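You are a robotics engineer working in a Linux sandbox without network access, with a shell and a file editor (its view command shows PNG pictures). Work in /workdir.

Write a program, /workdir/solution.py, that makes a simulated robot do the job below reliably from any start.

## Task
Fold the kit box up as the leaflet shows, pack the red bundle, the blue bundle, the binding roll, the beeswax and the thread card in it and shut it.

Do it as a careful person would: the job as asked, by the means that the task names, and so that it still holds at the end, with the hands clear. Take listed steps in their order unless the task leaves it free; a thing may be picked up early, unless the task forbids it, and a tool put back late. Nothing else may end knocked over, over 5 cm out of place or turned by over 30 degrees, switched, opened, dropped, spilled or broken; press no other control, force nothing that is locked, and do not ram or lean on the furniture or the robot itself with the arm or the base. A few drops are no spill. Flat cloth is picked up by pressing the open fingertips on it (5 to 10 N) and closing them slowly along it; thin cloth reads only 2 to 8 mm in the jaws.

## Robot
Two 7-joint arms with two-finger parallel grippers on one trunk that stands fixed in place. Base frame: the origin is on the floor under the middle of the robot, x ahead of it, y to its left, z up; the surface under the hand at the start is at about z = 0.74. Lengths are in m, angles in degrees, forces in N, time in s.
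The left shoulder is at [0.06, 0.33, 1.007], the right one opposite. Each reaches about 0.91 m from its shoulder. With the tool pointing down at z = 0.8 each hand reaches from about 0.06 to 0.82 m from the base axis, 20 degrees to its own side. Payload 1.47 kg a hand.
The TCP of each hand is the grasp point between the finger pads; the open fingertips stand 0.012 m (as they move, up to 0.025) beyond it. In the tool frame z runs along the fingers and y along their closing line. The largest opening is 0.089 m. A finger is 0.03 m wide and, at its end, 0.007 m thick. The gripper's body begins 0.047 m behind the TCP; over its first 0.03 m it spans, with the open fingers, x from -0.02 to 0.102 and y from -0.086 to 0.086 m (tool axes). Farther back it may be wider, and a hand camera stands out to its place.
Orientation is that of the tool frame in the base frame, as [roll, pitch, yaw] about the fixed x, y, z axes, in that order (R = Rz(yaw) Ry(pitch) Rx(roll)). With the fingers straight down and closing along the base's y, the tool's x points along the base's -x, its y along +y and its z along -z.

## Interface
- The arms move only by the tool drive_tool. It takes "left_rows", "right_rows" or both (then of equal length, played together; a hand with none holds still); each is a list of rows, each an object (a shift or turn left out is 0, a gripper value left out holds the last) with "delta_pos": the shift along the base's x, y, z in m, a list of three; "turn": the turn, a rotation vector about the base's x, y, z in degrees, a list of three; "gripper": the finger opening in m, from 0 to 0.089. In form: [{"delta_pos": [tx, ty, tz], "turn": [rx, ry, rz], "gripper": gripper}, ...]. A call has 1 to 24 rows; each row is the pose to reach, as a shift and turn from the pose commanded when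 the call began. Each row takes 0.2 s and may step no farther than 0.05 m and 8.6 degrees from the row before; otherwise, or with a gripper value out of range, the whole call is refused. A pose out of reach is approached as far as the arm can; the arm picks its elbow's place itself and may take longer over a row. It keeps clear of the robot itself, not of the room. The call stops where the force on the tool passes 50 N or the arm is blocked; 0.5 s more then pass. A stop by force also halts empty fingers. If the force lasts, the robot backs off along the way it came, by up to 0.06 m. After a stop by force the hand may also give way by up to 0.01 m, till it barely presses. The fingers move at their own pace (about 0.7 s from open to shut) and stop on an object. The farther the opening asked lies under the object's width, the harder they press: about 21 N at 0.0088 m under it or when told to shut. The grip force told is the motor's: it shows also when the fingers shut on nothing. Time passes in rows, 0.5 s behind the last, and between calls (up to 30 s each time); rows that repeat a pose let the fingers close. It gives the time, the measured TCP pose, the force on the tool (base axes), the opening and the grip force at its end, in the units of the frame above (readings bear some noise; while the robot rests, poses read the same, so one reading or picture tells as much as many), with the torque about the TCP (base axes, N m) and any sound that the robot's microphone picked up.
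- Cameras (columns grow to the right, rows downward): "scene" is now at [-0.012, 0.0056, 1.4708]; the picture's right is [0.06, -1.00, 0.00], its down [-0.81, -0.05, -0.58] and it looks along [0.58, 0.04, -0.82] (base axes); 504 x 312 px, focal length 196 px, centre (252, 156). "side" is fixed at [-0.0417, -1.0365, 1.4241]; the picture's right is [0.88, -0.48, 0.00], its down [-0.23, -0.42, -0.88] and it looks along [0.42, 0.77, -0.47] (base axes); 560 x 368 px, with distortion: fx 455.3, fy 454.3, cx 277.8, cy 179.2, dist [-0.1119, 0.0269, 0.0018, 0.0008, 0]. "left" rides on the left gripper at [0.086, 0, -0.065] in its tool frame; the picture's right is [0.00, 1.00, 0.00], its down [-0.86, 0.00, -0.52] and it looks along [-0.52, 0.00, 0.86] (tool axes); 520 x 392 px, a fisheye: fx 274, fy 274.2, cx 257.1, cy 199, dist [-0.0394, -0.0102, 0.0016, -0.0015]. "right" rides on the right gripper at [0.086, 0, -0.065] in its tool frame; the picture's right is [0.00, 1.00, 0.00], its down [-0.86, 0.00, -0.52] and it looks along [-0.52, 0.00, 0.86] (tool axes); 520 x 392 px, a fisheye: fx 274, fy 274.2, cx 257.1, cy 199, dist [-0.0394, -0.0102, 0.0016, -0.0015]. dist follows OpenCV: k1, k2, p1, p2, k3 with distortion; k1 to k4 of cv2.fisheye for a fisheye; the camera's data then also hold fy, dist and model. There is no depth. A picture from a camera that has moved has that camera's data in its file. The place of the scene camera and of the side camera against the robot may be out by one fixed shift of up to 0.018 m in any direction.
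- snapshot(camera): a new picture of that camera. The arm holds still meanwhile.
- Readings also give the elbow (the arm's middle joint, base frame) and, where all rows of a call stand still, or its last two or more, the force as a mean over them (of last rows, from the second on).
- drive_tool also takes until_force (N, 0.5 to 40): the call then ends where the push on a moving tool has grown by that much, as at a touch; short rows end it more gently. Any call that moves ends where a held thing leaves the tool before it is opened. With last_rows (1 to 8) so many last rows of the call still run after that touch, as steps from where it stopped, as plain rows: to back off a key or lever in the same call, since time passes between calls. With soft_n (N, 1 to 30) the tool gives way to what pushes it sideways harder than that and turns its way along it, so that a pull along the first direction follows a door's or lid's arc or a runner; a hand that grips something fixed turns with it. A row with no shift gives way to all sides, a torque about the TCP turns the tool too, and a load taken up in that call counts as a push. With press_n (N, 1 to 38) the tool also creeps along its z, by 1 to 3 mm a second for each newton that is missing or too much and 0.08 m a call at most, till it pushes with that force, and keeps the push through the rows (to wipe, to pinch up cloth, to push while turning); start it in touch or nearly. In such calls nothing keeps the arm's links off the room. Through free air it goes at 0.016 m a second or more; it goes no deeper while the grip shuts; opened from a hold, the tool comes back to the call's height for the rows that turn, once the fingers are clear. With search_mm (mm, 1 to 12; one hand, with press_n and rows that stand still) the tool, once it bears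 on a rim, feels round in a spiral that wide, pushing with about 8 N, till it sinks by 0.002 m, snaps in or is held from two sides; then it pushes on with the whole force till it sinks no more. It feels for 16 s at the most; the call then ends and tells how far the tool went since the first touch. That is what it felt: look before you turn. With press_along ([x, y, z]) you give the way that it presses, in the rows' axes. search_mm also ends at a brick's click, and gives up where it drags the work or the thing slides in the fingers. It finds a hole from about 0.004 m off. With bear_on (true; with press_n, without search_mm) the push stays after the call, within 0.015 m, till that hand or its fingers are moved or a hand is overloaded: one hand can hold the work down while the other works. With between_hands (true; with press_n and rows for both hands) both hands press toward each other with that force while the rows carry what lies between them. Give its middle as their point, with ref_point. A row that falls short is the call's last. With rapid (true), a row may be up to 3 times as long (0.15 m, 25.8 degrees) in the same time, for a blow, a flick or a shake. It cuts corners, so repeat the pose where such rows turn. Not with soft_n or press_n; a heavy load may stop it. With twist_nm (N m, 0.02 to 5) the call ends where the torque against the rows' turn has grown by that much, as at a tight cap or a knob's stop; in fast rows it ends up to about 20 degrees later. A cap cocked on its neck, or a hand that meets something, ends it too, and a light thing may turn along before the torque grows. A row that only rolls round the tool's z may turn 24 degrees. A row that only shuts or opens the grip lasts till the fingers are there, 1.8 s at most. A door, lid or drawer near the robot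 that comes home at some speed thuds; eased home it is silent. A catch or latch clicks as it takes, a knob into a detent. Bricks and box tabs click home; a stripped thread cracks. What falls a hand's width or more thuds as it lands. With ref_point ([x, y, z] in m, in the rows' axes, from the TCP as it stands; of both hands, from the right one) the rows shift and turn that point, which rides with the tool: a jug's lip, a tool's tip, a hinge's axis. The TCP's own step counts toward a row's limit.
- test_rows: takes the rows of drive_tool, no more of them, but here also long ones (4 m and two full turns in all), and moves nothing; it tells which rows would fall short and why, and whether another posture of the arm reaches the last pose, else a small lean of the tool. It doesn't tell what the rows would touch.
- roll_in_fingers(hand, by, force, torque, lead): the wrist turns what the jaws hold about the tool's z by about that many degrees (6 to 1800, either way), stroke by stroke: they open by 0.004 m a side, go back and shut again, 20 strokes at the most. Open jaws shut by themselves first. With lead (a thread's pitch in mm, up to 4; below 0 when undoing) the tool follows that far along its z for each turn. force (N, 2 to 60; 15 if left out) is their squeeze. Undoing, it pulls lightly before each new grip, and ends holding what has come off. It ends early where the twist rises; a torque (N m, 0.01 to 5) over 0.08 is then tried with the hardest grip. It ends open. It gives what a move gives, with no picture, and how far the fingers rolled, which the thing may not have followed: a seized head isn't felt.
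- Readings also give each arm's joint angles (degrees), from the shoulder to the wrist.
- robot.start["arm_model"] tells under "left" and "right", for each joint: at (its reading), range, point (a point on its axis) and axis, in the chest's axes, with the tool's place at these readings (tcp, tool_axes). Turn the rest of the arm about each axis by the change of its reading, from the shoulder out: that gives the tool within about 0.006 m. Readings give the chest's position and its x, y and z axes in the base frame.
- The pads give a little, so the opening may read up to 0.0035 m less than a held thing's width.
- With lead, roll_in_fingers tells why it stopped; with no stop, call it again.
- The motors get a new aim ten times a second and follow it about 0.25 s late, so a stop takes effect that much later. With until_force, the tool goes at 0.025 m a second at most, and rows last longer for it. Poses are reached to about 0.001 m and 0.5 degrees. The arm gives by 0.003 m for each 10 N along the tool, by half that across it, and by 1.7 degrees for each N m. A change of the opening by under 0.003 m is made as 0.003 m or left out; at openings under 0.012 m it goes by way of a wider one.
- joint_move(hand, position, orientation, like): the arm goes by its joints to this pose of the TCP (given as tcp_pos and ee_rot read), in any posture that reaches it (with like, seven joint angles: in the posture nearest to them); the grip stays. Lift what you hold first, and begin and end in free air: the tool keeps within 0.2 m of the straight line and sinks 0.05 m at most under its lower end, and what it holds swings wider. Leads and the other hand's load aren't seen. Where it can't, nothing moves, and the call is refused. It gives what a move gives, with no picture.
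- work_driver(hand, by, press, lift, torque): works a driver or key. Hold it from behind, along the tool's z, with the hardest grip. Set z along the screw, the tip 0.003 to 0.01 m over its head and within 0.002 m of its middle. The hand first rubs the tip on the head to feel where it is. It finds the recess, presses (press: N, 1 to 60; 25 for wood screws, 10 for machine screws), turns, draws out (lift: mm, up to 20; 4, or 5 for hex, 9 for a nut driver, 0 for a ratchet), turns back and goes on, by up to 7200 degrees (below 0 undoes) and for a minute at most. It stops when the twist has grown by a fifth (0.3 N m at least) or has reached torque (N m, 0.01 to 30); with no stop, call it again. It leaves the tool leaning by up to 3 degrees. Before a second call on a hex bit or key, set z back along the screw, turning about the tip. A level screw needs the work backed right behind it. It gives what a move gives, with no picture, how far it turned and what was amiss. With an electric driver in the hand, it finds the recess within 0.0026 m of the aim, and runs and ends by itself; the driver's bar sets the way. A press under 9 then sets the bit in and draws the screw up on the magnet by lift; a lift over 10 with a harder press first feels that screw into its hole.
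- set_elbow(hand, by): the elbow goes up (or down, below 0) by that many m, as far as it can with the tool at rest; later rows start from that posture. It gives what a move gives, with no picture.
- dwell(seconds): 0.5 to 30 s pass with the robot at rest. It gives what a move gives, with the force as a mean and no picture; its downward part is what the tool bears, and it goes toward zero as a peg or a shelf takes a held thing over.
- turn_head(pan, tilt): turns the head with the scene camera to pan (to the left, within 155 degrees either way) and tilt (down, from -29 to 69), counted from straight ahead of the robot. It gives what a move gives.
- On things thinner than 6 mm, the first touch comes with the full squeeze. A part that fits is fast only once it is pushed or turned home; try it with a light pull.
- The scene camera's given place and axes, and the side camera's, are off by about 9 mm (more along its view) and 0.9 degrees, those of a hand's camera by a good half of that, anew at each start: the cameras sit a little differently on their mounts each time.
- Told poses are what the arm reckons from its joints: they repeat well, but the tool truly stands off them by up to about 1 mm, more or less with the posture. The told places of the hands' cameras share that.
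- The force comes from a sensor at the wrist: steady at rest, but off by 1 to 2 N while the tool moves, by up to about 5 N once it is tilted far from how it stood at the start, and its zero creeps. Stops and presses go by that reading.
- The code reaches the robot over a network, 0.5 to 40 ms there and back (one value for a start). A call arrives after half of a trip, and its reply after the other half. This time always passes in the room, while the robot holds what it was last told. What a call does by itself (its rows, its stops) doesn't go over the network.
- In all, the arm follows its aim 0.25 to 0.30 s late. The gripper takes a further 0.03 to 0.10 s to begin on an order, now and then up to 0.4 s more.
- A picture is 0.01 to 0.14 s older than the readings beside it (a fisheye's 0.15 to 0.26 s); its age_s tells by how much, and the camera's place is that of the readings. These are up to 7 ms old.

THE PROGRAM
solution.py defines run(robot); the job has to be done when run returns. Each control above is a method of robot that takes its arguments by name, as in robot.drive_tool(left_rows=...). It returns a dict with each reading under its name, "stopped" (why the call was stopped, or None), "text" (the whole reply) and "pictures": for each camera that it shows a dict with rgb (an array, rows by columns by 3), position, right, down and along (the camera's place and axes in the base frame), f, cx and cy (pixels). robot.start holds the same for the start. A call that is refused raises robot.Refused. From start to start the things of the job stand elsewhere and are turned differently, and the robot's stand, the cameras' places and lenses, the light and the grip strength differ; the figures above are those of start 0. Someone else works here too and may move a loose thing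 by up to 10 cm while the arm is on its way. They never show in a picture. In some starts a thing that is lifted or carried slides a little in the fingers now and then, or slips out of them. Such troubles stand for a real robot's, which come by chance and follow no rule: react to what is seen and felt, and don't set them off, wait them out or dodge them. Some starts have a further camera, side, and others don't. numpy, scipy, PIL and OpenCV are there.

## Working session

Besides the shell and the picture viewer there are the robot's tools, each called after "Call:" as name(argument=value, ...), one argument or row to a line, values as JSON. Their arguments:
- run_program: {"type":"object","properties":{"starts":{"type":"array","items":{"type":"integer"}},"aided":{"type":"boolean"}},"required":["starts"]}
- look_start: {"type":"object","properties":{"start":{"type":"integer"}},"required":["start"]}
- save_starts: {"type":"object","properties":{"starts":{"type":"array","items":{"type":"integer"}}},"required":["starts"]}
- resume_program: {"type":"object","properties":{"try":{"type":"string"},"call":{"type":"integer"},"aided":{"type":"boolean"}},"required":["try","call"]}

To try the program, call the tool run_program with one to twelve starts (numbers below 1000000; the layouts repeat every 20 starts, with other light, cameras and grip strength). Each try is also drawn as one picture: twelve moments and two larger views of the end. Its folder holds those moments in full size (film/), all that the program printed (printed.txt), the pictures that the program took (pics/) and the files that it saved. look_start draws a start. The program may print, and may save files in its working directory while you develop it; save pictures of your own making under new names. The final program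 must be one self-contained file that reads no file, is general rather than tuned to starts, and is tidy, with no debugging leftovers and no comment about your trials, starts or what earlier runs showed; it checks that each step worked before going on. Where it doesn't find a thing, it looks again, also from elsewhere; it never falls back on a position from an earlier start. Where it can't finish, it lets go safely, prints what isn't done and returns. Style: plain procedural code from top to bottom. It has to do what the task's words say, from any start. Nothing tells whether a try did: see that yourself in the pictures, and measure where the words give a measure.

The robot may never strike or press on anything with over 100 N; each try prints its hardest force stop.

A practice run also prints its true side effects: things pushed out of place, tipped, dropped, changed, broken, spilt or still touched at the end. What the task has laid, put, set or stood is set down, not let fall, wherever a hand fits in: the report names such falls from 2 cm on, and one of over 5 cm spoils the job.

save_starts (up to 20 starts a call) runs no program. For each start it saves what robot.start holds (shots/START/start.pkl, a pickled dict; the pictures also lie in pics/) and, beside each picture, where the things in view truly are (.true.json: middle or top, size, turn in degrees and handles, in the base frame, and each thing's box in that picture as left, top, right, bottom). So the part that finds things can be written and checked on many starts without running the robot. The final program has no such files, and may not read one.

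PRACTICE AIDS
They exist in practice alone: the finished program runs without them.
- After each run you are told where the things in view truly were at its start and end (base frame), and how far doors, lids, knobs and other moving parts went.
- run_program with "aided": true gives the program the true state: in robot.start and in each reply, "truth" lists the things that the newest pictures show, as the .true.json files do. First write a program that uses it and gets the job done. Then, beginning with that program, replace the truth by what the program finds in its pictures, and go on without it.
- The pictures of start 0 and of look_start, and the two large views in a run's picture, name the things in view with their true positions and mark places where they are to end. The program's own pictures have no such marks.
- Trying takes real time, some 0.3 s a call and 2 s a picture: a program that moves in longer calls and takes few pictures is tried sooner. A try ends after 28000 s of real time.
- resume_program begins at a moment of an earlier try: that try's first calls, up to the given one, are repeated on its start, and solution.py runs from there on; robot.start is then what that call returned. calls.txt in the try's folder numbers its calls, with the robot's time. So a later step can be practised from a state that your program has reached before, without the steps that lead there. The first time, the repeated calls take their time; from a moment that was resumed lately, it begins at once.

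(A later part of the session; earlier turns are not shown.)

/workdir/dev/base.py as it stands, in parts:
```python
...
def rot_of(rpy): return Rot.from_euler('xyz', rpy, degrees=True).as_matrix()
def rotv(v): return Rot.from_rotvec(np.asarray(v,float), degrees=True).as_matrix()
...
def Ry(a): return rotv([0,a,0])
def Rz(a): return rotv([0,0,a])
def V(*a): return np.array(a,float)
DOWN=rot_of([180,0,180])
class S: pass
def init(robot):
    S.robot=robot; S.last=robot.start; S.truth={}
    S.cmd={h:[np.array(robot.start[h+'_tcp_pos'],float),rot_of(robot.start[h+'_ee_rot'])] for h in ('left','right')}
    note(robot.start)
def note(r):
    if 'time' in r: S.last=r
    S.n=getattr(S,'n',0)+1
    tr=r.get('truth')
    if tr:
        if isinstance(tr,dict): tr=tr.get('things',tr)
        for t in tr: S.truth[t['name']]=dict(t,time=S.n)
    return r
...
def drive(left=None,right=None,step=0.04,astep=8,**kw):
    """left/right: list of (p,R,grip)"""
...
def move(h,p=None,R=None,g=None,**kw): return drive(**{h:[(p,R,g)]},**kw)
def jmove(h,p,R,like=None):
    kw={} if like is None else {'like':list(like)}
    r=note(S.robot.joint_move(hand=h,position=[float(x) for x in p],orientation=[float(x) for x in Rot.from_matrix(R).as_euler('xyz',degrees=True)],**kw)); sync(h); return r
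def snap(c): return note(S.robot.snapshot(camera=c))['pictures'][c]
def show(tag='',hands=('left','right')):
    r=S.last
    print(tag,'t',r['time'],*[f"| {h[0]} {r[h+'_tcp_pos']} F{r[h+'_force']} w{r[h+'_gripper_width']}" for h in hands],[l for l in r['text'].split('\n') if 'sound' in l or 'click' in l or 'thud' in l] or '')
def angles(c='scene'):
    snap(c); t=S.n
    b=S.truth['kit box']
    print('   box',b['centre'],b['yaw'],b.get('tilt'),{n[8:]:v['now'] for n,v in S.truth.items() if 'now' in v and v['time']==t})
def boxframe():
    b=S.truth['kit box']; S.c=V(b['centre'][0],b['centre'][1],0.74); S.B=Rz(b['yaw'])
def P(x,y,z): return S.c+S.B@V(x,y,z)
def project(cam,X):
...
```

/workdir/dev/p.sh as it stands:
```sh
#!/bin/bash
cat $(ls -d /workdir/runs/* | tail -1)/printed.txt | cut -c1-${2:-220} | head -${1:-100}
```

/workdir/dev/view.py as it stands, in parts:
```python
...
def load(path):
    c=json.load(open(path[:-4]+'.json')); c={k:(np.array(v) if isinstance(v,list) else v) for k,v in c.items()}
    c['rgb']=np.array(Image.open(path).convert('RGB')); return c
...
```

Call:
run_program(
  starts=[10],
  aided=true,
)

```text
start 10: the program ran to its end; ended at 132 s after 83 calls; force stops 0; side effects: kit box is still touched; picture: runs/009_start10/film.png
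truly, at the start (base frame, m): kit box middle [0.456, 0.128, 0.741], turned -178.0 degrees; red bundle middle [0.43, 0.529, 0.749], turned 47.0 degrees; kit box inside top [0.456, 0.126, 0.743], turned -178.0 degrees; blue bundle middle [0.575, 0.409, 0.749], turned -71.0 degrees; binding roll middle [0.372, -0.24, 0.75], turned 61.0 degrees; beeswax middle [0.458, -0.32, 0.749], turned 51.0 degrees; thread card middle [0.651, -0.169, 0.748], turned -69.0 degrees; kit box left lid wing middle [0.57, -0.108, 0.741], turned to 0.0 degrees (shut 90.0, open 0.0); kit box lid flap middle [0.468, -0.219, 0.741], turned to 0.0 degrees (shut 90.0, open 0.0); kit box lid middle [0.464, -0.108, 0.741], turned to 0.0 degrees (shut 90.0, open 0.0); kit box left back ear middle [0.575, 0.012, 0.741], turned to 0.0 degrees (shut 90.0, open 0.0); kit box back wall middle [0.46, 0.007, 0.741], turned to -0.0 degrees (shut 90.0, open 0.0); kit box right front ear middle [0.336, 0.246, 0.741], turned to -0.0 degrees (shut 90.0, open 0.0); kit box front wall middle [0.451, 0.249, 0.741], turned to -0.0 degrees (shut 90.0, open 0.0); kit box wall top middle [0.451, 0.276, 0.741], turned to -0.0 degrees (shut 90.0, open 0.0); kit box inner wall middle [0.45, 0.303, 0.741], turned to 0.0 degrees (shut 90.0, open 0.0)
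truly, at the end (base frame, m): kit box middle [0.445, 0.138, 0.741], turned -178.0 degrees; red bundle middle [0.43, 0.529, 0.749], turned 47.0 degrees; kit box inside top [0.446, 0.137, 0.743], turned -178.0 degrees; blue bundle middle [0.575, 0.409, 0.749], turned -71.0 degrees; binding roll middle [0.368, -0.241, 0.75], turned 65.0 degrees; beeswax middle [0.458, -0.32, 0.749], turned 51.0 degrees; thread card middle [0.651, -0.169, 0.748], turned -69.0 degrees; kit box left side middle [0.553, 0.143, 0.759], turned to 47.6 degrees (shut 90.0, open 0.0); kit box right side middle [0.33, 0.134, 0.742], turned to 0.0 degrees (shut 90.0, open 0.0); kit box left back ear middle [0.558, 0.023, 0.759], turned to 0.0 degrees (shut 90.0, open 0.0); kit box back wall middle [0.45, 0.018, 0.741], turned to 0.0 degrees (shut 90.0, open 0.0); kit box front wall middle [0.441, 0.259, 0.742], turned to 0.0 degrees (shut 90.0, open 0.0); kit box left front ear middle [0.548, 0.265, 0.759], turned to -0.0 degrees (shut 90.0, open 0.0); kit box right back ear middle [0.335, 0.013, 0.742], turned to 0.1 degrees (shut 90.0, open 0.0); kit box right front ear middle [0.325, 0.256, 0.742], turned to 0.0 degrees (shut 90.0, open 0.0); kit box wall top middle [0.439, 0.286, 0.742], turned to -0.0 degrees (shut 90.0, open 0.0)
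truly, parts that move: kit box left lid wing turns from 90 (shut) to 0 (open) degrees: 0 at the start, 0 to 0 on the way, 0 at the end; kit box lid flap turns from 90 (shut) to 0 (open) degrees: 0 at the start, 0 to 0 on the way, 0 at the end; kit box lid turns from 90 (shut) to 0 (open) degrees: 0 at the start, 0 to 0 on the way, 0 at the end; kit box left back ear turns from 90 (shut) to 0 (open) degrees: 0 at the start, 0 to 0 on the way, 0 at the end; kit box back wall turns from 90 (shut) to 0 (open) degrees: -0 at the start, -0 to -0 on the way, 0 at the end; kit box right front ear turns from 90 (shut) to 0 (open) degrees: -0 at the start, -0 to -0 on the way, 0 at the end; kit box front wall turns from 90 (shut) to 0 (open) degrees: -0 at the start, -0 to 0.1 on the way, 0 at the end; kit box wall top turns from 90 (shut) to 0 (open) degrees: -0 at the start, -0 to -0 on the way, -0 at the end
21  0.0113] [-17.5417  -0.8883  -0.6   ]
   side 12.3 0.0 0.0 0.1 0.0 [0.452, 0.133, 0.741] 0
lift [-0.1319 -0.0022  0.0158] [-17.3348  -0.6954   0.2   ]
   side 17.9 0.0 0.0 0.1 0.0 [0.452, 0.133, 0.741] 0
lift [-0.1303 -0.002   0.0204] [-15.8427  -0.9477   0.8   ]
   side 24.0 0.0 0.0 0.1 0.0 [0.452, 0.133, 0.741] 0
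lift [-0.1283 -0.0021  0.0239] [-13.5371  -0.8281   1.6   ]
   side 28.9 0.0 0.0 0.1 0.0 [0.452, 0.133, 0.741] 0
lift [-0.126  -0.0021  0.0275] [-12.7481  -1.1558   2.    ]
   side 34.0 0.0 0.0 0.1 0.0 [0.452, 0.133, 0.741] 0
lift [-0.12   -0.0022  0.0348] [-11.5872  -2.297    3.8   ]
   side 45.1 0.0 0.0 0.1 0.0 [0.452, 0.133, 0.741] 0
lift [-0.1132 -0.0011  0.0408] [-9.4536 -1.3709  4.9   ]
   side 53.7 0.0 0.0 0.1 0.0 [0.452, 0.133, 0.741] 0
lift [-0.103  -0.0011  0.0409] [-7.9266 -0.6237  0.3   ]
   side 24.3 0.0 0.0 0.1 0.0 [0.452, 0.133, 0.741] 0
   side 24.3 0.0 0.0 0.1 0.0 [0.452, 0.133, 0.741] 0
pushed [-0.0976 -0.0025  0.0399] [-21.2668   0.4625   0.5   ]
   side 76.4 0.0 0.0 0.0 0.0 [0.451, 0.134, 0.741] 0
   side 37.4 0.0 0.0 0.0 0.0 [0.451, 0.134, 0.741] 0
pushed [-0.0971 -0.0019  0.0394] [-22.1024   1.4623  -0.53  ]
   side 77.1 0.0 0.0 0.0 0.0 [0.451, 0.135, 0.741] 0
   side 40.0 0.0 0.0 0.0 0.0 [0.451, 0.135, 0.741] 0
pushed [-0.0976 -0.0015  0.039 ] [-21.3226   1.445   -0.88  ]
   side 76.3 0.0 0.0 0.0 0.0 [0.451, 0.135, 0.741] 0
   side 41.1 0.0 0.0 0.0 0.0 [0.451, 0.135, 0.741] 0
pushed [-0.0978 -0.0014  0.0392] [-21.4052   1.658   -0.84  ]
   side 76.5 0.0 0.0 0.0 0.0 [0.451, 0.135, 0.741] 0
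held [-0.0967 -0.0019  0.0387] [-20.3362   0.7502  -0.45  ]
   side 76.3 0.0 0.0 0.0 0.0 [0.45, 0.136, 0.741] 0
   side 43.5 0.0 0.0 0.0 0.0 [0.45, 0.136, 0.741] 0
pushed [-0.0974 -0.0014  0.0384] [-20.5237   1.3971  -0.37  ]
   side 75.9 0.0 0.0 0.0 0.0 [0.45, 0.136, 0.741] 0
held [-0.0964 -0.002   0.0382] [-19.4876   0.9807   0.24  ]
   side 75.8 0.0 0.0 0.0 0.0 [0.449, 0.137, 0.741] 0
   side 43.5 0.0 0.0 0.0 0.0 [0.449, 0.137, 0.741] 0
pushed [-0.0911 -0.0028  0.0372] [-27.5355   1.1817   1.    ]
   side 80.4 0.0 0.0 0.0 0.0 [0.448, 0.137, 0.741] 0
   side 44.6 0.0 0.0 0.0 0.0 [0.448, 0.137, 0.741] 0
pushed [-0.0876 -0.0028  0.0354] [-33.2329   0.2099   4.48  ]
   side 82.9 0.0 0.0 0.0 0.0 [0.446, 0.138, 0.741] 0
   side 45.9 0.0 0.0 0.0 0.0 [0.446, 0.138, 0.741] 0
pushed [-0.0836 -0.0016  0.0322] [-38.4121  -0.2496  13.72  ]
   side 86.6 0.0 0.0 0.0 0.0 [0.445, 0.138, 0.741] 0
   side 47.6 -0.0 0.0 0.0 0.0 [0.445, 0.138, 0.741] 0
```

```bash
cd /workdir && dev/p.sh 24
```

```text
bear t 8.2 | l [0.4996, 0.3494, 1.0] F[0.2, 0.2, 0.3] w0.0888 | r [0.4119, 0.1278, 0.7697] F[-5.2, -11.9, 30.1] w0.0 
   box [0.457, 0.13, 0.741] -178.0 0 {'left back ear': 0.0, 'back wall': 0.0, 'right front ear': 0.0, 'front wall': 0.0, 'wall top': -0.0, 'inner wall': -0.0, 'right side': 0.0, 'right back ear': 0.0, 'left side': 0.0}
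[51.5, 27.6, -35.6, 103.4, 19.7, 58.9, 99.5]
slide [-0.1346 -0.0018  0.0037] [-18.0309  -0.5711   0.    ]
lift [-0.1332 -0.0021  0.0113] [-17.5417  -0.8883  -0.6   ]
   side 12.3 0.0 0.0 0.1 0.0 [0.452, 0.133, 0.741] 0
lift [-0.1319 -0.0022  0.0158] [-17.3348  -0.6954   0.2   ]
   side 17.9 0.0 0.0 0.1 0.0 [0.452, 0.133, 0.741] 0
lift [-0.1303 -0.002   0.0204] [-15.8427  -0.9477   0.8   ]
   side 24.0 0.0 0.0 0.1 0.0 [0.452, 0.133, 0.741] 0
lift [-0.1283 -0.0021  0.0239] [-13.5371  -0.8281   1.6   ]
   side 28.9 0.0 0.0 0.1 0.0 [0.452, 0.133, 0.741] 0
lift [-0.126  -0.0021  0.0275] [-12.7481  -1.1558   2.    ]
   side 34.0 0.0 0.0 0.1 0.0 [0.452, 0.133, 0.741] 0
lift [-0.12   -0.0022  0.0348] [-11.5872  -2.297    3.8   ]
   side 45.1 0.0 0.0 0.1 0.0 [0.452, 0.133, 0.741] 0
lift [-0.1132 -0.0011  0.0408] [-9.4536 -1.3709  4.9   ]
   side 53.7 0.0 0.0 0.1 0.0 [0.452, 0.133, 0.741] 0
lift [-0.103  -0.0011  0.0409] [-7.9266 -0.6237  0.3   ]
   side 24.3 0.0 0.0 0.1 0.0 [0.452, 0.133, 0.741] 0
   side 24.3 0.0 0.0 0.1 0.0 [0.452, 0.133, 0.741] 0
pushed [-0.0976 -0.0025  0.0399] [-21.2668   0.4625   0.5   ]
   side 76.4 0.0 0.0 0.0 0.0 [0.451, 0.134, 0.741] 0
   side 37.4 0.0 0.0 0.0 0.0 [0.451, 0.134, 0.741] 0
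```

```bash
cd /workdir && cat > dev/e2.py <<'E'
def run(robot):
    init(robot); boxframe()
    Rh=Ry(-25)@DOWN
    move('left',[0.5,0.35,1.0])
    move('right',P(0.05,0.0,0.12),Rh,0.0)
    move('right',P(0.05,0.0,0.038),None,0.0)
    move('right',P(0.05,0.0,0.0),until_force=3)
    drive(right=[(None,None,None)]*5,press_n=30,press_along=[0,0,-1],bear_on=True); show('bear')
    angles(); boxframe()
    R=S.B@Ry(2)@Rz(180)@Rz(-90)@DOWN
    Y=0.0
    jmove('left',P(-0.15,Y,0.12),R); print(S.last['left_joint angles'])
    move('left',P(-0.155,Y,0.08),R,0.0)
    ty=R[:,1]*np.sign(R[:,1]@S.B[:,0]); tz=R[:,2]
    off=ty*0.007+tz*0.025     # tip edge from TCP
    offt=R.T@off
    def pos(): return S.B.T@(np.array(S.last['left_tcp_pos'])+rot_of(S.last['left_ee_rot'])@offt-S.c)
    def sh(tag): print(tag, pos(), S.B.T@S.last.get('left_mean force',S.last['left_force']))
    def ang(c='left'):
        snap(c); print('   side',*[S.truth['kit box '+n]['now'] for n in ('left side','left front ear','left back ear','front wall','back wall')],S.truth['kit box']['centre'],S.truth['kit box']['tilt'])
    move('left',P(-0.145,Y,0.006)-off,R)
    move('left',P(-0.145,Y,-0.01)-off,R,until_force=3); sh('table')
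    move('left',S.cmd['left'][0]+V(0,0,-0.004))
    for k in range(14):
        move('left',S.cmd['left'][0]+S.B@V(0.002,0,0)); sh('slide')
        if (S.B.T@S.last['left_force'])[0]<-15: break
    p=S.cmd['left'][0]; L=0.048
    arc=lambda a: S.B@V(L-L*np.cos(np.radians(a)),0,L*np.sin(np.radians(a)))
    for a in (20,35,50):
        drive(left=[(p+arc(a-k),None,None) for k in (10,5,0)]); sh('lift'); ang()
    move('left',S.cmd['left'][0]+S.B@V(-0.04,0,0.0)); ang()
    for amax,hold in ((100,10),(115,10),(130,10),(150,10),(170,10)):
        a0=S.truth['kit box left side']['now']
        if a0<5: return
        def at(a):
            a=np.radians(a); 
            if a<np.pi/2: return P(-0.0915-L*np.cos(a)-0.0015*np.sin(a),Y,max(0.002,L*np.sin(a)-0.007))-off
            return P(-0.0915-0.04*np.cos(a)-0.0015*np.sin(a),Y,0.04*np.sin(a)+0.0015-0.0015*np.cos(a))-off
        drive(left=[(P(-0.148,Y,pos()[2])-off,None,None),(P(-0.148,Y,max(0.002,L*np.sin(np.radians(a0))-0.012))-off,None,None)])
        drive(left=[(at(a),None,None) for a in np.linspace(a0,amax,12)]+[(None,None,None)]*3); sh('pushed'); ang()
        if hold: note(robot.dwell(seconds=hold)); sh('held')
        drive(left=[(at(a),None,None) for a in np.linspace(amax,90,6)]+[(P(-0.148,Y,0.04)-off,None,None)]); ang()
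E
cat dev/base.py dev/e2.py > solution.py
```

```text
(no output)
```

Call:
run_program(
  starts=[10],
  aided=true,
)

```text
start 10: the program ran to its end; ended at 118 s after 59 calls; force stops 0; side effects: kit box is still touched; picture: runs/010_start10/film.png
truly, at the start (base frame, m): kit box middle [0.456, 0.128, 0.741], turned -178.0 degrees; red bundle middle [0.43, 0.529, 0.749], turned 47.0 degrees; kit box inside top [0.456, 0.126, 0.743], turned -178.0 degrees; blue bundle middle [0.575, 0.409, 0.749], turned -71.0 degrees; binding roll middle [0.372, -0.24, 0.75], turned 61.0 degrees; beeswax middle [0.458, -0.32, 0.749], turned 51.0 degrees; thread card middle [0.651, -0.169, 0.748], turned -69.0 degrees; kit box left lid wing middle [0.57, -0.108, 0.741], turned to 0.0 degrees (shut 90.0, open 0.0); kit box lid flap middle [0.468, -0.219, 0.741], turned to 0.0 degrees (shut 90.0, open 0.0); kit box lid middle [0.464, -0.108, 0.741], turned to 0.0 degrees (shut 90.0, open 0.0); kit box left back ear middle [0.575, 0.012, 0.741], turned to 0.0 degrees (shut 90.0, open 0.0); kit box back wall middle [0.46, 0.007, 0.741], turned to -0.0 degrees (shut 90.0, open 0.0); kit box right front ear middle [0.336, 0.246, 0.741], turned to -0.0 degrees (shut 90.0, open 0.0); kit box front wall middle [0.451, 0.249, 0.741], turned to -0.0 degrees (shut 90.0, open 0.0); kit box wall top middle [0.451, 0.276, 0.741], turned to -0.0 degrees (shut 90.0, open 0.0); kit box inner wall middle [0.45, 0.303, 0.741], turned to 0.0 degrees (shut 90.0, open 0.0)
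truly, at the end (base frame, m): kit box middle [0.455, 0.134, 0.741], turned -178.0 degrees; red bundle middle [0.43, 0.529, 0.749], turned 47.0 degrees; kit box inside top [0.455, 0.133, 0.743], turned -178.0 degrees; blue bundle middle [0.575, 0.409, 0.749], turned -71.0 degrees; binding roll middle [0.372, -0.24, 0.75], turned 61.0 degrees; beeswax middle [0.458, -0.32, 0.749], turned 51.0 degrees; thread card middle [0.651, -0.169, 0.748], turned -69.0 degrees; kit box right side middle [0.339, 0.13, 0.742], turned to 0.0 degrees (shut 90.0, open 0.0); kit box left side middle [0.547, 0.138, 0.766], turned to 88.9 degrees (shut 90.0, open 0.0); kit box left back ear middle [0.568, 0.024, 0.765], turned to -38.2 degrees (shut 90.0, open 0.0); kit box back wall middle [0.46, 0.014, 0.741], turned to 0.0 degrees (shut 90.0, open 0.0); kit box front wall middle [0.451, 0.255, 0.742], turned to 0.0 degrees (shut 90.0, open 0.0); kit box left front ear middle [0.561, 0.254, 0.765], turned to -38.2 degrees (shut 90.0, open 0.0); kit box right back ear middle [0.344, 0.01, 0.742], turned to 0.1 degrees (shut 90.0, open 0.0); kit box right front ear middle [0.335, 0.252, 0.742], turned to 0.0 degrees (shut 90.0, open 0.0); kit box wall top middle [0.45, 0.282, 0.742], turned to -0.0 degrees (shut 90.0, open 0.0)
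truly, parts that move: kit box left lid wing turns from 90 (shut) to 0 (open) degrees: 0 at the start, 0 to 0 on the way, 0 at the end; kit box lid flap turns from 90 (shut) to 0 (open) degrees: 0 at the start, 0 to 0 on the way, 0 at the end; kit box lid turns from 90 (shut) to 0 (open) degrees: 0 at the start, 0 to 0 on the way, 0 at the end; kit box left back ear turns from 90 (shut) to 0 (open) degrees: 0 at the start, -69.1 to 0 on the way, -38.2 at the end; kit box back wall turns from 90 (shut) to 0 (open) degrees: -0 at the start, -0 to -0 on the way, 0 at the end; kit box right front ear turns from 90 (shut) to 0 (open) degrees: -0 at the start, -0 to -0 on the way, 0 at the end; kit box front wall turns from 90 (shut) to 0 (open) degrees: -0 at the start, -0 to -0 on the way, 0 at the end; kit box wall top turns from 90 (shut) to 0 (open) degrees: -0 at the start, -0 to -0 on the way, -0 at the end
 0.0, 0.2] w0.0888 | r [0.4066, 0.1278, 0.7708] F[-5.3, -12.1, 30.7] w0.0 
   box [0.457, 0.13, 0.741] -178.0 0 {'left back ear': 0.0, 'back wall': 0.0, 'right front ear': 0.0, 'front wall': 0.0, 'wall top': -0.0, 'inner wall': -0.0, 'right side': 0.0, 'right back ear': 0.0, 'left side': 0.0}
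[62.9, 38.6, -53.1, 98.9, 35.2, 58.7, 89.8]
table [-0.1445  0.0005 -0.0002] [1.0029 0.065  1.8   ]
slide [-0.1447  0.0006 -0.0003] [0.6031 0.079  5.8   ]
slide [-0.1442  0.0005 -0.0004] [-2.5949  0.1907  4.2   ]
slide [-0.1416  0.0001 -0.0005] [-2.6984  0.0942  4.6   ]
slide [-0.1398 -0.0002 -0.0004] [-2.8982  0.1012  4.6   ]
slide [-0.1394 -0.0002 -0.0003] [-4.8796  0.6707  3.2   ]
slide [-0.139  -0.0002 -0.0003] [-8.7842  0.6069  1.7   ]
slide [-0.1386 -0.0002 -0.0003] [-11.579    0.8046   1.9   ]
slide [-0.1369 -0.0009 -0.0005] [-13.0026   0.1539   1.2   ]
slide [-0.135  -0.0015 -0.0003] [-14.1158  -0.2075   0.2   ]
slide [-0.1347 -0.0015  0.0001] [-16.2076   0.0657  -0.1   ]
lift [-0.1312 -0.0019  0.0167] [-16.1146  -0.1377   0.1   ]
   side 21.3 0.0 0.0 0.0 0.0 [0.454, 0.132, 0.741] 0
lift [-0.1247 -0.0019  0.0284] [-13.0235  -0.4458   3.2   ]
   side 37.8 0.0 0.0 0.0 0.0 [0.454, 0.132, 0.741] 0
lift [-0.1148 -0.0017  0.0387] [-10.1287  -0.6469   5.3   ]
   side 54.8 0.0 0.0 0.0 0.0 [0.454, 0.132, 0.741] 0
   side 23.6 0.0 0.0 0.0 0.0 [0.454, 0.132, 0.741] 0
pushed [-0.0879 -0.0007  0.0425] [-3.4564  0.4509  0.97  ]
   side 92.7 0.0 0.0 0.0 0.0 [0.454, 0.133, 0.741] 0
held [-0.0879 -0.0011  0.0425] [-3.2942  0.2251  1.06  ]
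   side 52.0 0.0 0.0 0.0 0.0 [0.454, 0.133, 0.741] 0
pushed [-0.0773 -0.0004  0.0394] [-3.5368  0.1535  2.33  ]
   side 107.4 0.0 0.0 0.0 0.0 [0.454, 0.133, 0.741] 0
held [-0.0771 -0.0007  0.0393] [-3.2695 -0.216   2.31  ]
   side 63.2 0.0 0.0 0.0 0.0 [0.454, 0.133, 0.741] 0
pushed [-0.0686 -0.0005  0.0351] [-2.3776 -0.1771  3.75  ]
   side 121.2 0.0 0.0 0.0 0.0 [0.455, 0.134, 0.741] 0
held [-0.0685 -0.0007  0.035 ] [-2.3636 -0.3477  3.7   ]
   side 71.7 0.0 0.0 0.0 0.0 [0.455, 0.134, 0.741] 0
pushed [-0.0602 -0.0007  0.0267] [-2.5988 -1.6403  8.89  ]
   side 138.0 -6.7 -6.7 0.0 0.0 [0.455, 0.134, 0.741] 0
held [-0.0599 -0.0007  0.0263] [-1.8451 -1.5465  8.6   ]
   side 77.2 -0.7 -0.8 0.0 0.0 [0.455, 0.134, 0.741] 0
pushed [-0.0577  0.0001  0.0204] [-0.7002 -3.7178 21.    ]
   side 147.3 -28.3 -28.3 0.0 0.0 [0.455, 0.134, 0.741] 0
held [-0.0544  0.      0.0149] [-0.9227 -1.2085 12.27  ]
   side 88.9 -38.2 -38.2 0.0 0.0 [0.455, 0.134, 0.741] 0
```

```bash
cd /workdir && dev/p.sh 22
```

```text
bear t 8.1 | l [0.4996, 0.3493, 1.0] F[0.0, 0.0, 0.2] w0.0888 | r [0.4066, 0.1278, 0.7708] F[-5.3, -12.1, 30.7] w0.0 
   box [0.457, 0.13, 0.741] -178.0 0 {'left back ear': 0.0, 'back wall': 0.0, 'right front ear': 0.0, 'front wall': 0.0, 'wall top': -0.0, 'inner wall': -0.0, 'right side': 0.0, 'right back ear': 0.0, 'left side': 0.0}
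[62.9, 38.6, -53.1, 98.9, 35.2, 58.7, 89.8]
table [-0.1445  0.0005 -0.0002] [1.0029 0.065  1.8   ]
slide [-0.1447  0.0006 -0.0003] [0.6031 0.079  5.8   ]
slide [-0.1442  0.0005 -0.0004] [-2.5949  0.1907  4.2   ]
slide [-0.1416  0.0001 -0.0005] [-2.6984  0.0942  4.6   ]
slide [-0.1398 -0.0002 -0.0004] [-2.8982  0.1012  4.6   ]
slide [-0.1394 -0.0002 -0.0003] [-4.8796  0.6707  3.2   ]
slide [-0.139  -0.0002 -0.0003] [-8.7842  0.6069  1.7   ]
slide [-0.1386 -0.0002 -0.0003] [-11.579    0.8046   1.9   ]
slide [-0.1369 -0.0009 -0.0005] [-13.0026   0.1539   1.2   ]
slide [-0.135  -0.0015 -0.0003] [-14.1158  -0.2075   0.2   ]
slide [-0.1347 -0.0015  0.0001] [-16.2076   0.0657  -0.1   ]
lift [-0.1312 -0.0019  0.0167] [-16.1146  -0.1377   0.1   ]
   side 21.3 0.0 0.0 0.0 0.0 [0.454, 0.132, 0.741] 0
lift [-0.1247 -0.0019  0.0284] [-13.0235  -0.4458   3.2   ]
   side 37.8 0.0 0.0 0.0 0.0 [0.454, 0.132, 0.741] 0
lift [-0.1148 -0.0017  0.0387] [-10.1287  -0.6469   5.3   ]
   side 54.8 0.0 0.0 0.0 0.0 [0.454, 0.132, 0.741] 0
   side 23.6 0.0 0.0 0.0 0.0 [0.454, 0.132, 0.741] 0
pushed [-0.0879 -0.0007  0.0425] [-3.4564  0.4509  0.97  ]
```

```bash
cd /workdir
cat > dev/fit0.py <<'E'
import sys; sys.path.insert(0,'/workdir/dev')
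from base import *; from view import *
from scipy.optimize import least_squares
from scipy.ndimage import map_coordinates
fs=sorted(glob.glob('/workdir/runs/003_start10/pics/0[0-9][0-9]_*t.png'))[:12]
cams=[load(f) for f in fs]; hand=[0 if 'left' in f else 1 for f in fs]
# half outline (x>=0), as vertices
H=np.array([(0.034,-0.198),(0.035,-0.2008),(0.066,-0.2008),(0.067,-0.198),(0.087,-0.198),(0.0893,-0.146),(0.0935,-0.146),(0.0935,-0.095),(0.0958,-0.095),(0.0958,-0.1544),(0.128,-0.1544),(0.138,-0.135),(0.138,-0.0945),(0.140,-0.0945),(0.140,0.0945),(0.138,0.0945),(0.138,0.13),(0.128,0.149),(0.0945,0.149),(0.0945,0.095),(0.0915,0.095),(0.0915,0.1455),(0.087,0.1455),(0.087,0.151),(0.098,0.155),(0.109,0.164),(0.119,0.177),(0.1255,0.19),(0.1255,0.305),(0.087,0.32),(0.087,0.326),(0.083,0.326),(0.071,0.366)])
def corr(cam,q):
    A=np.stack([cam['right'],cam['down'],cam['along']],1); A2=A@rotv(q[3:6])
    return dict(cam,position=cam['position']+A@q[:3]*1e-3,right=A2[:,0],down=A2[:,1],along=A2[:,2])
def pts(H):
    O=np.r_[H,H[::-1]*[-1,1]]; out=[]
    for a,b in zip(O,np.roll(O,-1,0)):
        L=np.linalg.norm(b-a); t=(b-a)/L
        if L<0.012 or (0.09<abs(a[0])<0.097 and abs(t[1])>0.99): continue
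        for s in np.arange(0.003,L-0.002,0.004): out.append(np.r_[a+t*s,t[1],-t[0]])
    return np.array(out)
def world(q,xy,z): return V(q[0],q[1],0.74)+np.c_[xy,np.full(len(xy),z)]@Rz(q[2]).T
q=np.r_[0.456,0.128,-178,np.zeros(12)]
E=pts(H)
for it,rng in enumerate((14,8,4,3)):
    obs=[]
    for i,c0 in enumerate(cams):
        c=corr(c0,q[3+6*hand[i]:9+6*hand[i]])
        im=cv2.GaussianBlur(c['rgb'].astype(np.float32),(0,0),0.7); G=im[...,0]-im[...,2]
        nw=np.c_[E[:,2:],0*E[:,0]]@Rz(q[2]).T
        z=np.where(np.sum((c['position']-world(q,E[:,:2],0))*nw,1)>0,0.0,0.003)
        X=world(q,E[:,:2],0)+z[:,None]*V(0,0,1)
        u=project(c,X); tt=project(c,X+np.cross(V(0,0,1),nw)*1e-3)-u; n=np.c_[tt[:,1],-tt[:,0]]; n/=np.linalg.norm(n,axis=1)[:,None]
        n*=np.sign(np.sum(n*(project(c,X+nw*1e-3)-u),1))[:,None]
        ok=(u[:,0]>15)&(u[:,0]<505)&(u[:,1]>15)&(u[:,1]<245)&(np.hypot(u[:,0]-257,u[:,1]-199)<245)
        s=np.arange(-rng-2,rng+2.01,0.25); S2=u[:,None]+s[None,:,None]*n[:,None]
        pr=map_coordinates(G,[S2[...,1],S2[...,0]],order=1); d=pr[:,:-8]-pr[:,8:]; k=d.argmax(1); ss=s[4:-4][k]
        ok&=d.max(1)>25
        obs.append((i,E[ok,:2],z[ok],(u+ss[:,None]*n)[ok],n[ok]))
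    def res(q):
        return np.concatenate([np.sum((project(corr(cams[i],q[3+6*hand[i]:9+6*hand[i]]),world(q,e,0)+z[:,None]*V(0,0,1))-u)*n,1) for i,e,z,u,n in obs]+[(q[:2]-[0.456,0.128])*1e4,q[3:]/np.tile([5,5,5,.5,.5,.5],2)])
    r=least_squares(res,q,loss='soft_l1',x_scale=np.r_[1e-3,1e-3,.1,np.tile([1,1,1,.1,.1,.1],2)]); q=r.x; print(q,np.median(np.abs(r.fun)))
xs=np.arange(-0.16,0.16,0.00025);ys=np.arange(-0.22,0.39,0.00025)
X,Y=np.meshgrid(xs,ys,indexing='ij');Pw=V(q[0],q[1],0.7425)+np.stack([X,Y,0*X],-1)@Rz(q[2]).T
best=np.full(X.shape,9.);out=np.zeros(X.shape+(3,),np.uint8)
for i,c0 in enumerate(cams):
    cam=corr(c0,q[3+6*hand[i]:9+6*hand[i]]);uv=project(cam,Pw).astype(np.float32)
    d=np.linalg.norm(Pw-cam['position'],axis=-1)+1.0*((uv[...,1]>240)|(uv[...,1]<2)|(np.hypot(uv[...,0]-257,uv[...,1]-199)>255))
    im=cv2.remap(cam['rgb'],uv[...,0],uv[...,1],cv2.INTER_CUBIC)
    m=d<best;out[m]=im[m];best[m]=d[m]
O=np.r_[H,H[::-1]*[-1,1]]
for p in O: cv2.circle(out,(int((p[1]+0.22)/0.00025),int((p[0]+0.16)/0.00025)),2,(255,0,0),-1)
np.save('/workdir/dev/mosaic.npy',out)
a=out[640:1260,:1220];b=out[640:1260,1220:2440]
Image.fromarray(np.r_[a,b]).save('/workdir/pics/v.png')
E
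python3 dev/fit0.py
```

```text
[   0.456     0.128  -177.8169   -1.7691   -0.5986   -1.4749   -0.3522    0.2444   -0.2612   -6.5612    1.1883    3.2436    0.9875   -0.2091   -0.0611] 0.5987551110539541
[   0.456     0.128  -177.8074   -1.7059   -0.6596   -1.4809   -0.3596    0.2235   -0.2588   -6.7225    1.1807    3.0625    0.9933   -0.1724   -0.0424] 0.5427642043564145
[   0.456     0.128  -177.8064   -1.6798   -0.6484   -1.4949   -0.3567    0.2162   -0.2556   -6.7503    1.1926    3.0142    0.9882   -0.1581   -0.0464] 0.507682728679165
[   0.456     0.128  -177.8023   -1.6737   -0.6607   -1.4885   -0.3584    0.217    -0.2561   -6.7051    1.3259    3.0833    1.0176   -0.1718   -0.039 ] 0.5042505705283236
```

View /workdir/pics/v.png

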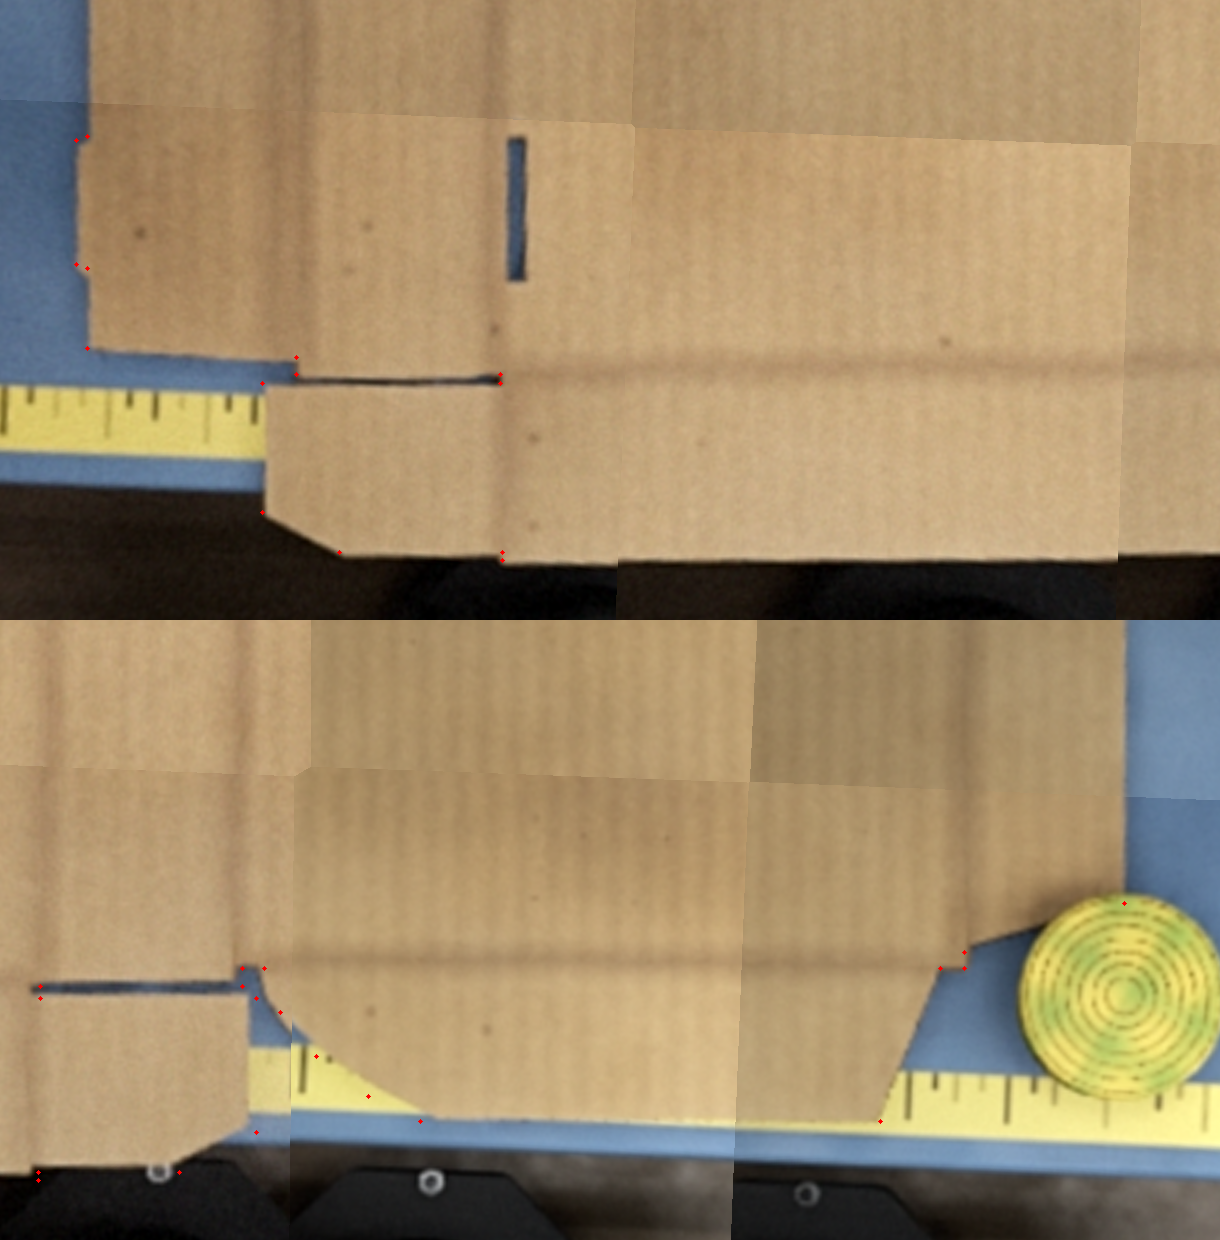

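```bash
cd /workdir && python3 - <<'E'
import sys; sys.path.insert(0,'/workdir/dev')
from base import *; from view import *
res=0.004
xs=np.arange(1.1,0.1,-res);ys=np.arange(0.9,-0.7,-res)
X,Y=np.meshgrid(xs,ys,indexing='ij');Pw=np.stack([X,Y,0*X+0.74],-1)
T=[]
for s in range(20):
    cam=load(f'shots/{s}/pics/000_scene.png');uv=project(cam,Pw).astype(np.float32)
    im=cv2.remap(cam['rgb'],uv[...,0],uv[...,1],cv2.INTER_LINEAR)
    for x in (0.3,0.4,0.5,0.6,0.7,0.8): cv2.line(im,(int(0.9/res)-4,int((1.1-x)/res)),(int(0.9/res)+4,int((1.1-x)/res)),(255,0,0),1)
    cv2.putText(im,str(s),(5,15),0,0.5,(255,255,0),2); T.append(im)
Image.fromarray(np.vstack([np.hstack(T[i:i+4]) for i in range(0,20,4)])).save('pics/v.png')
E
```

```text
(no output)
```

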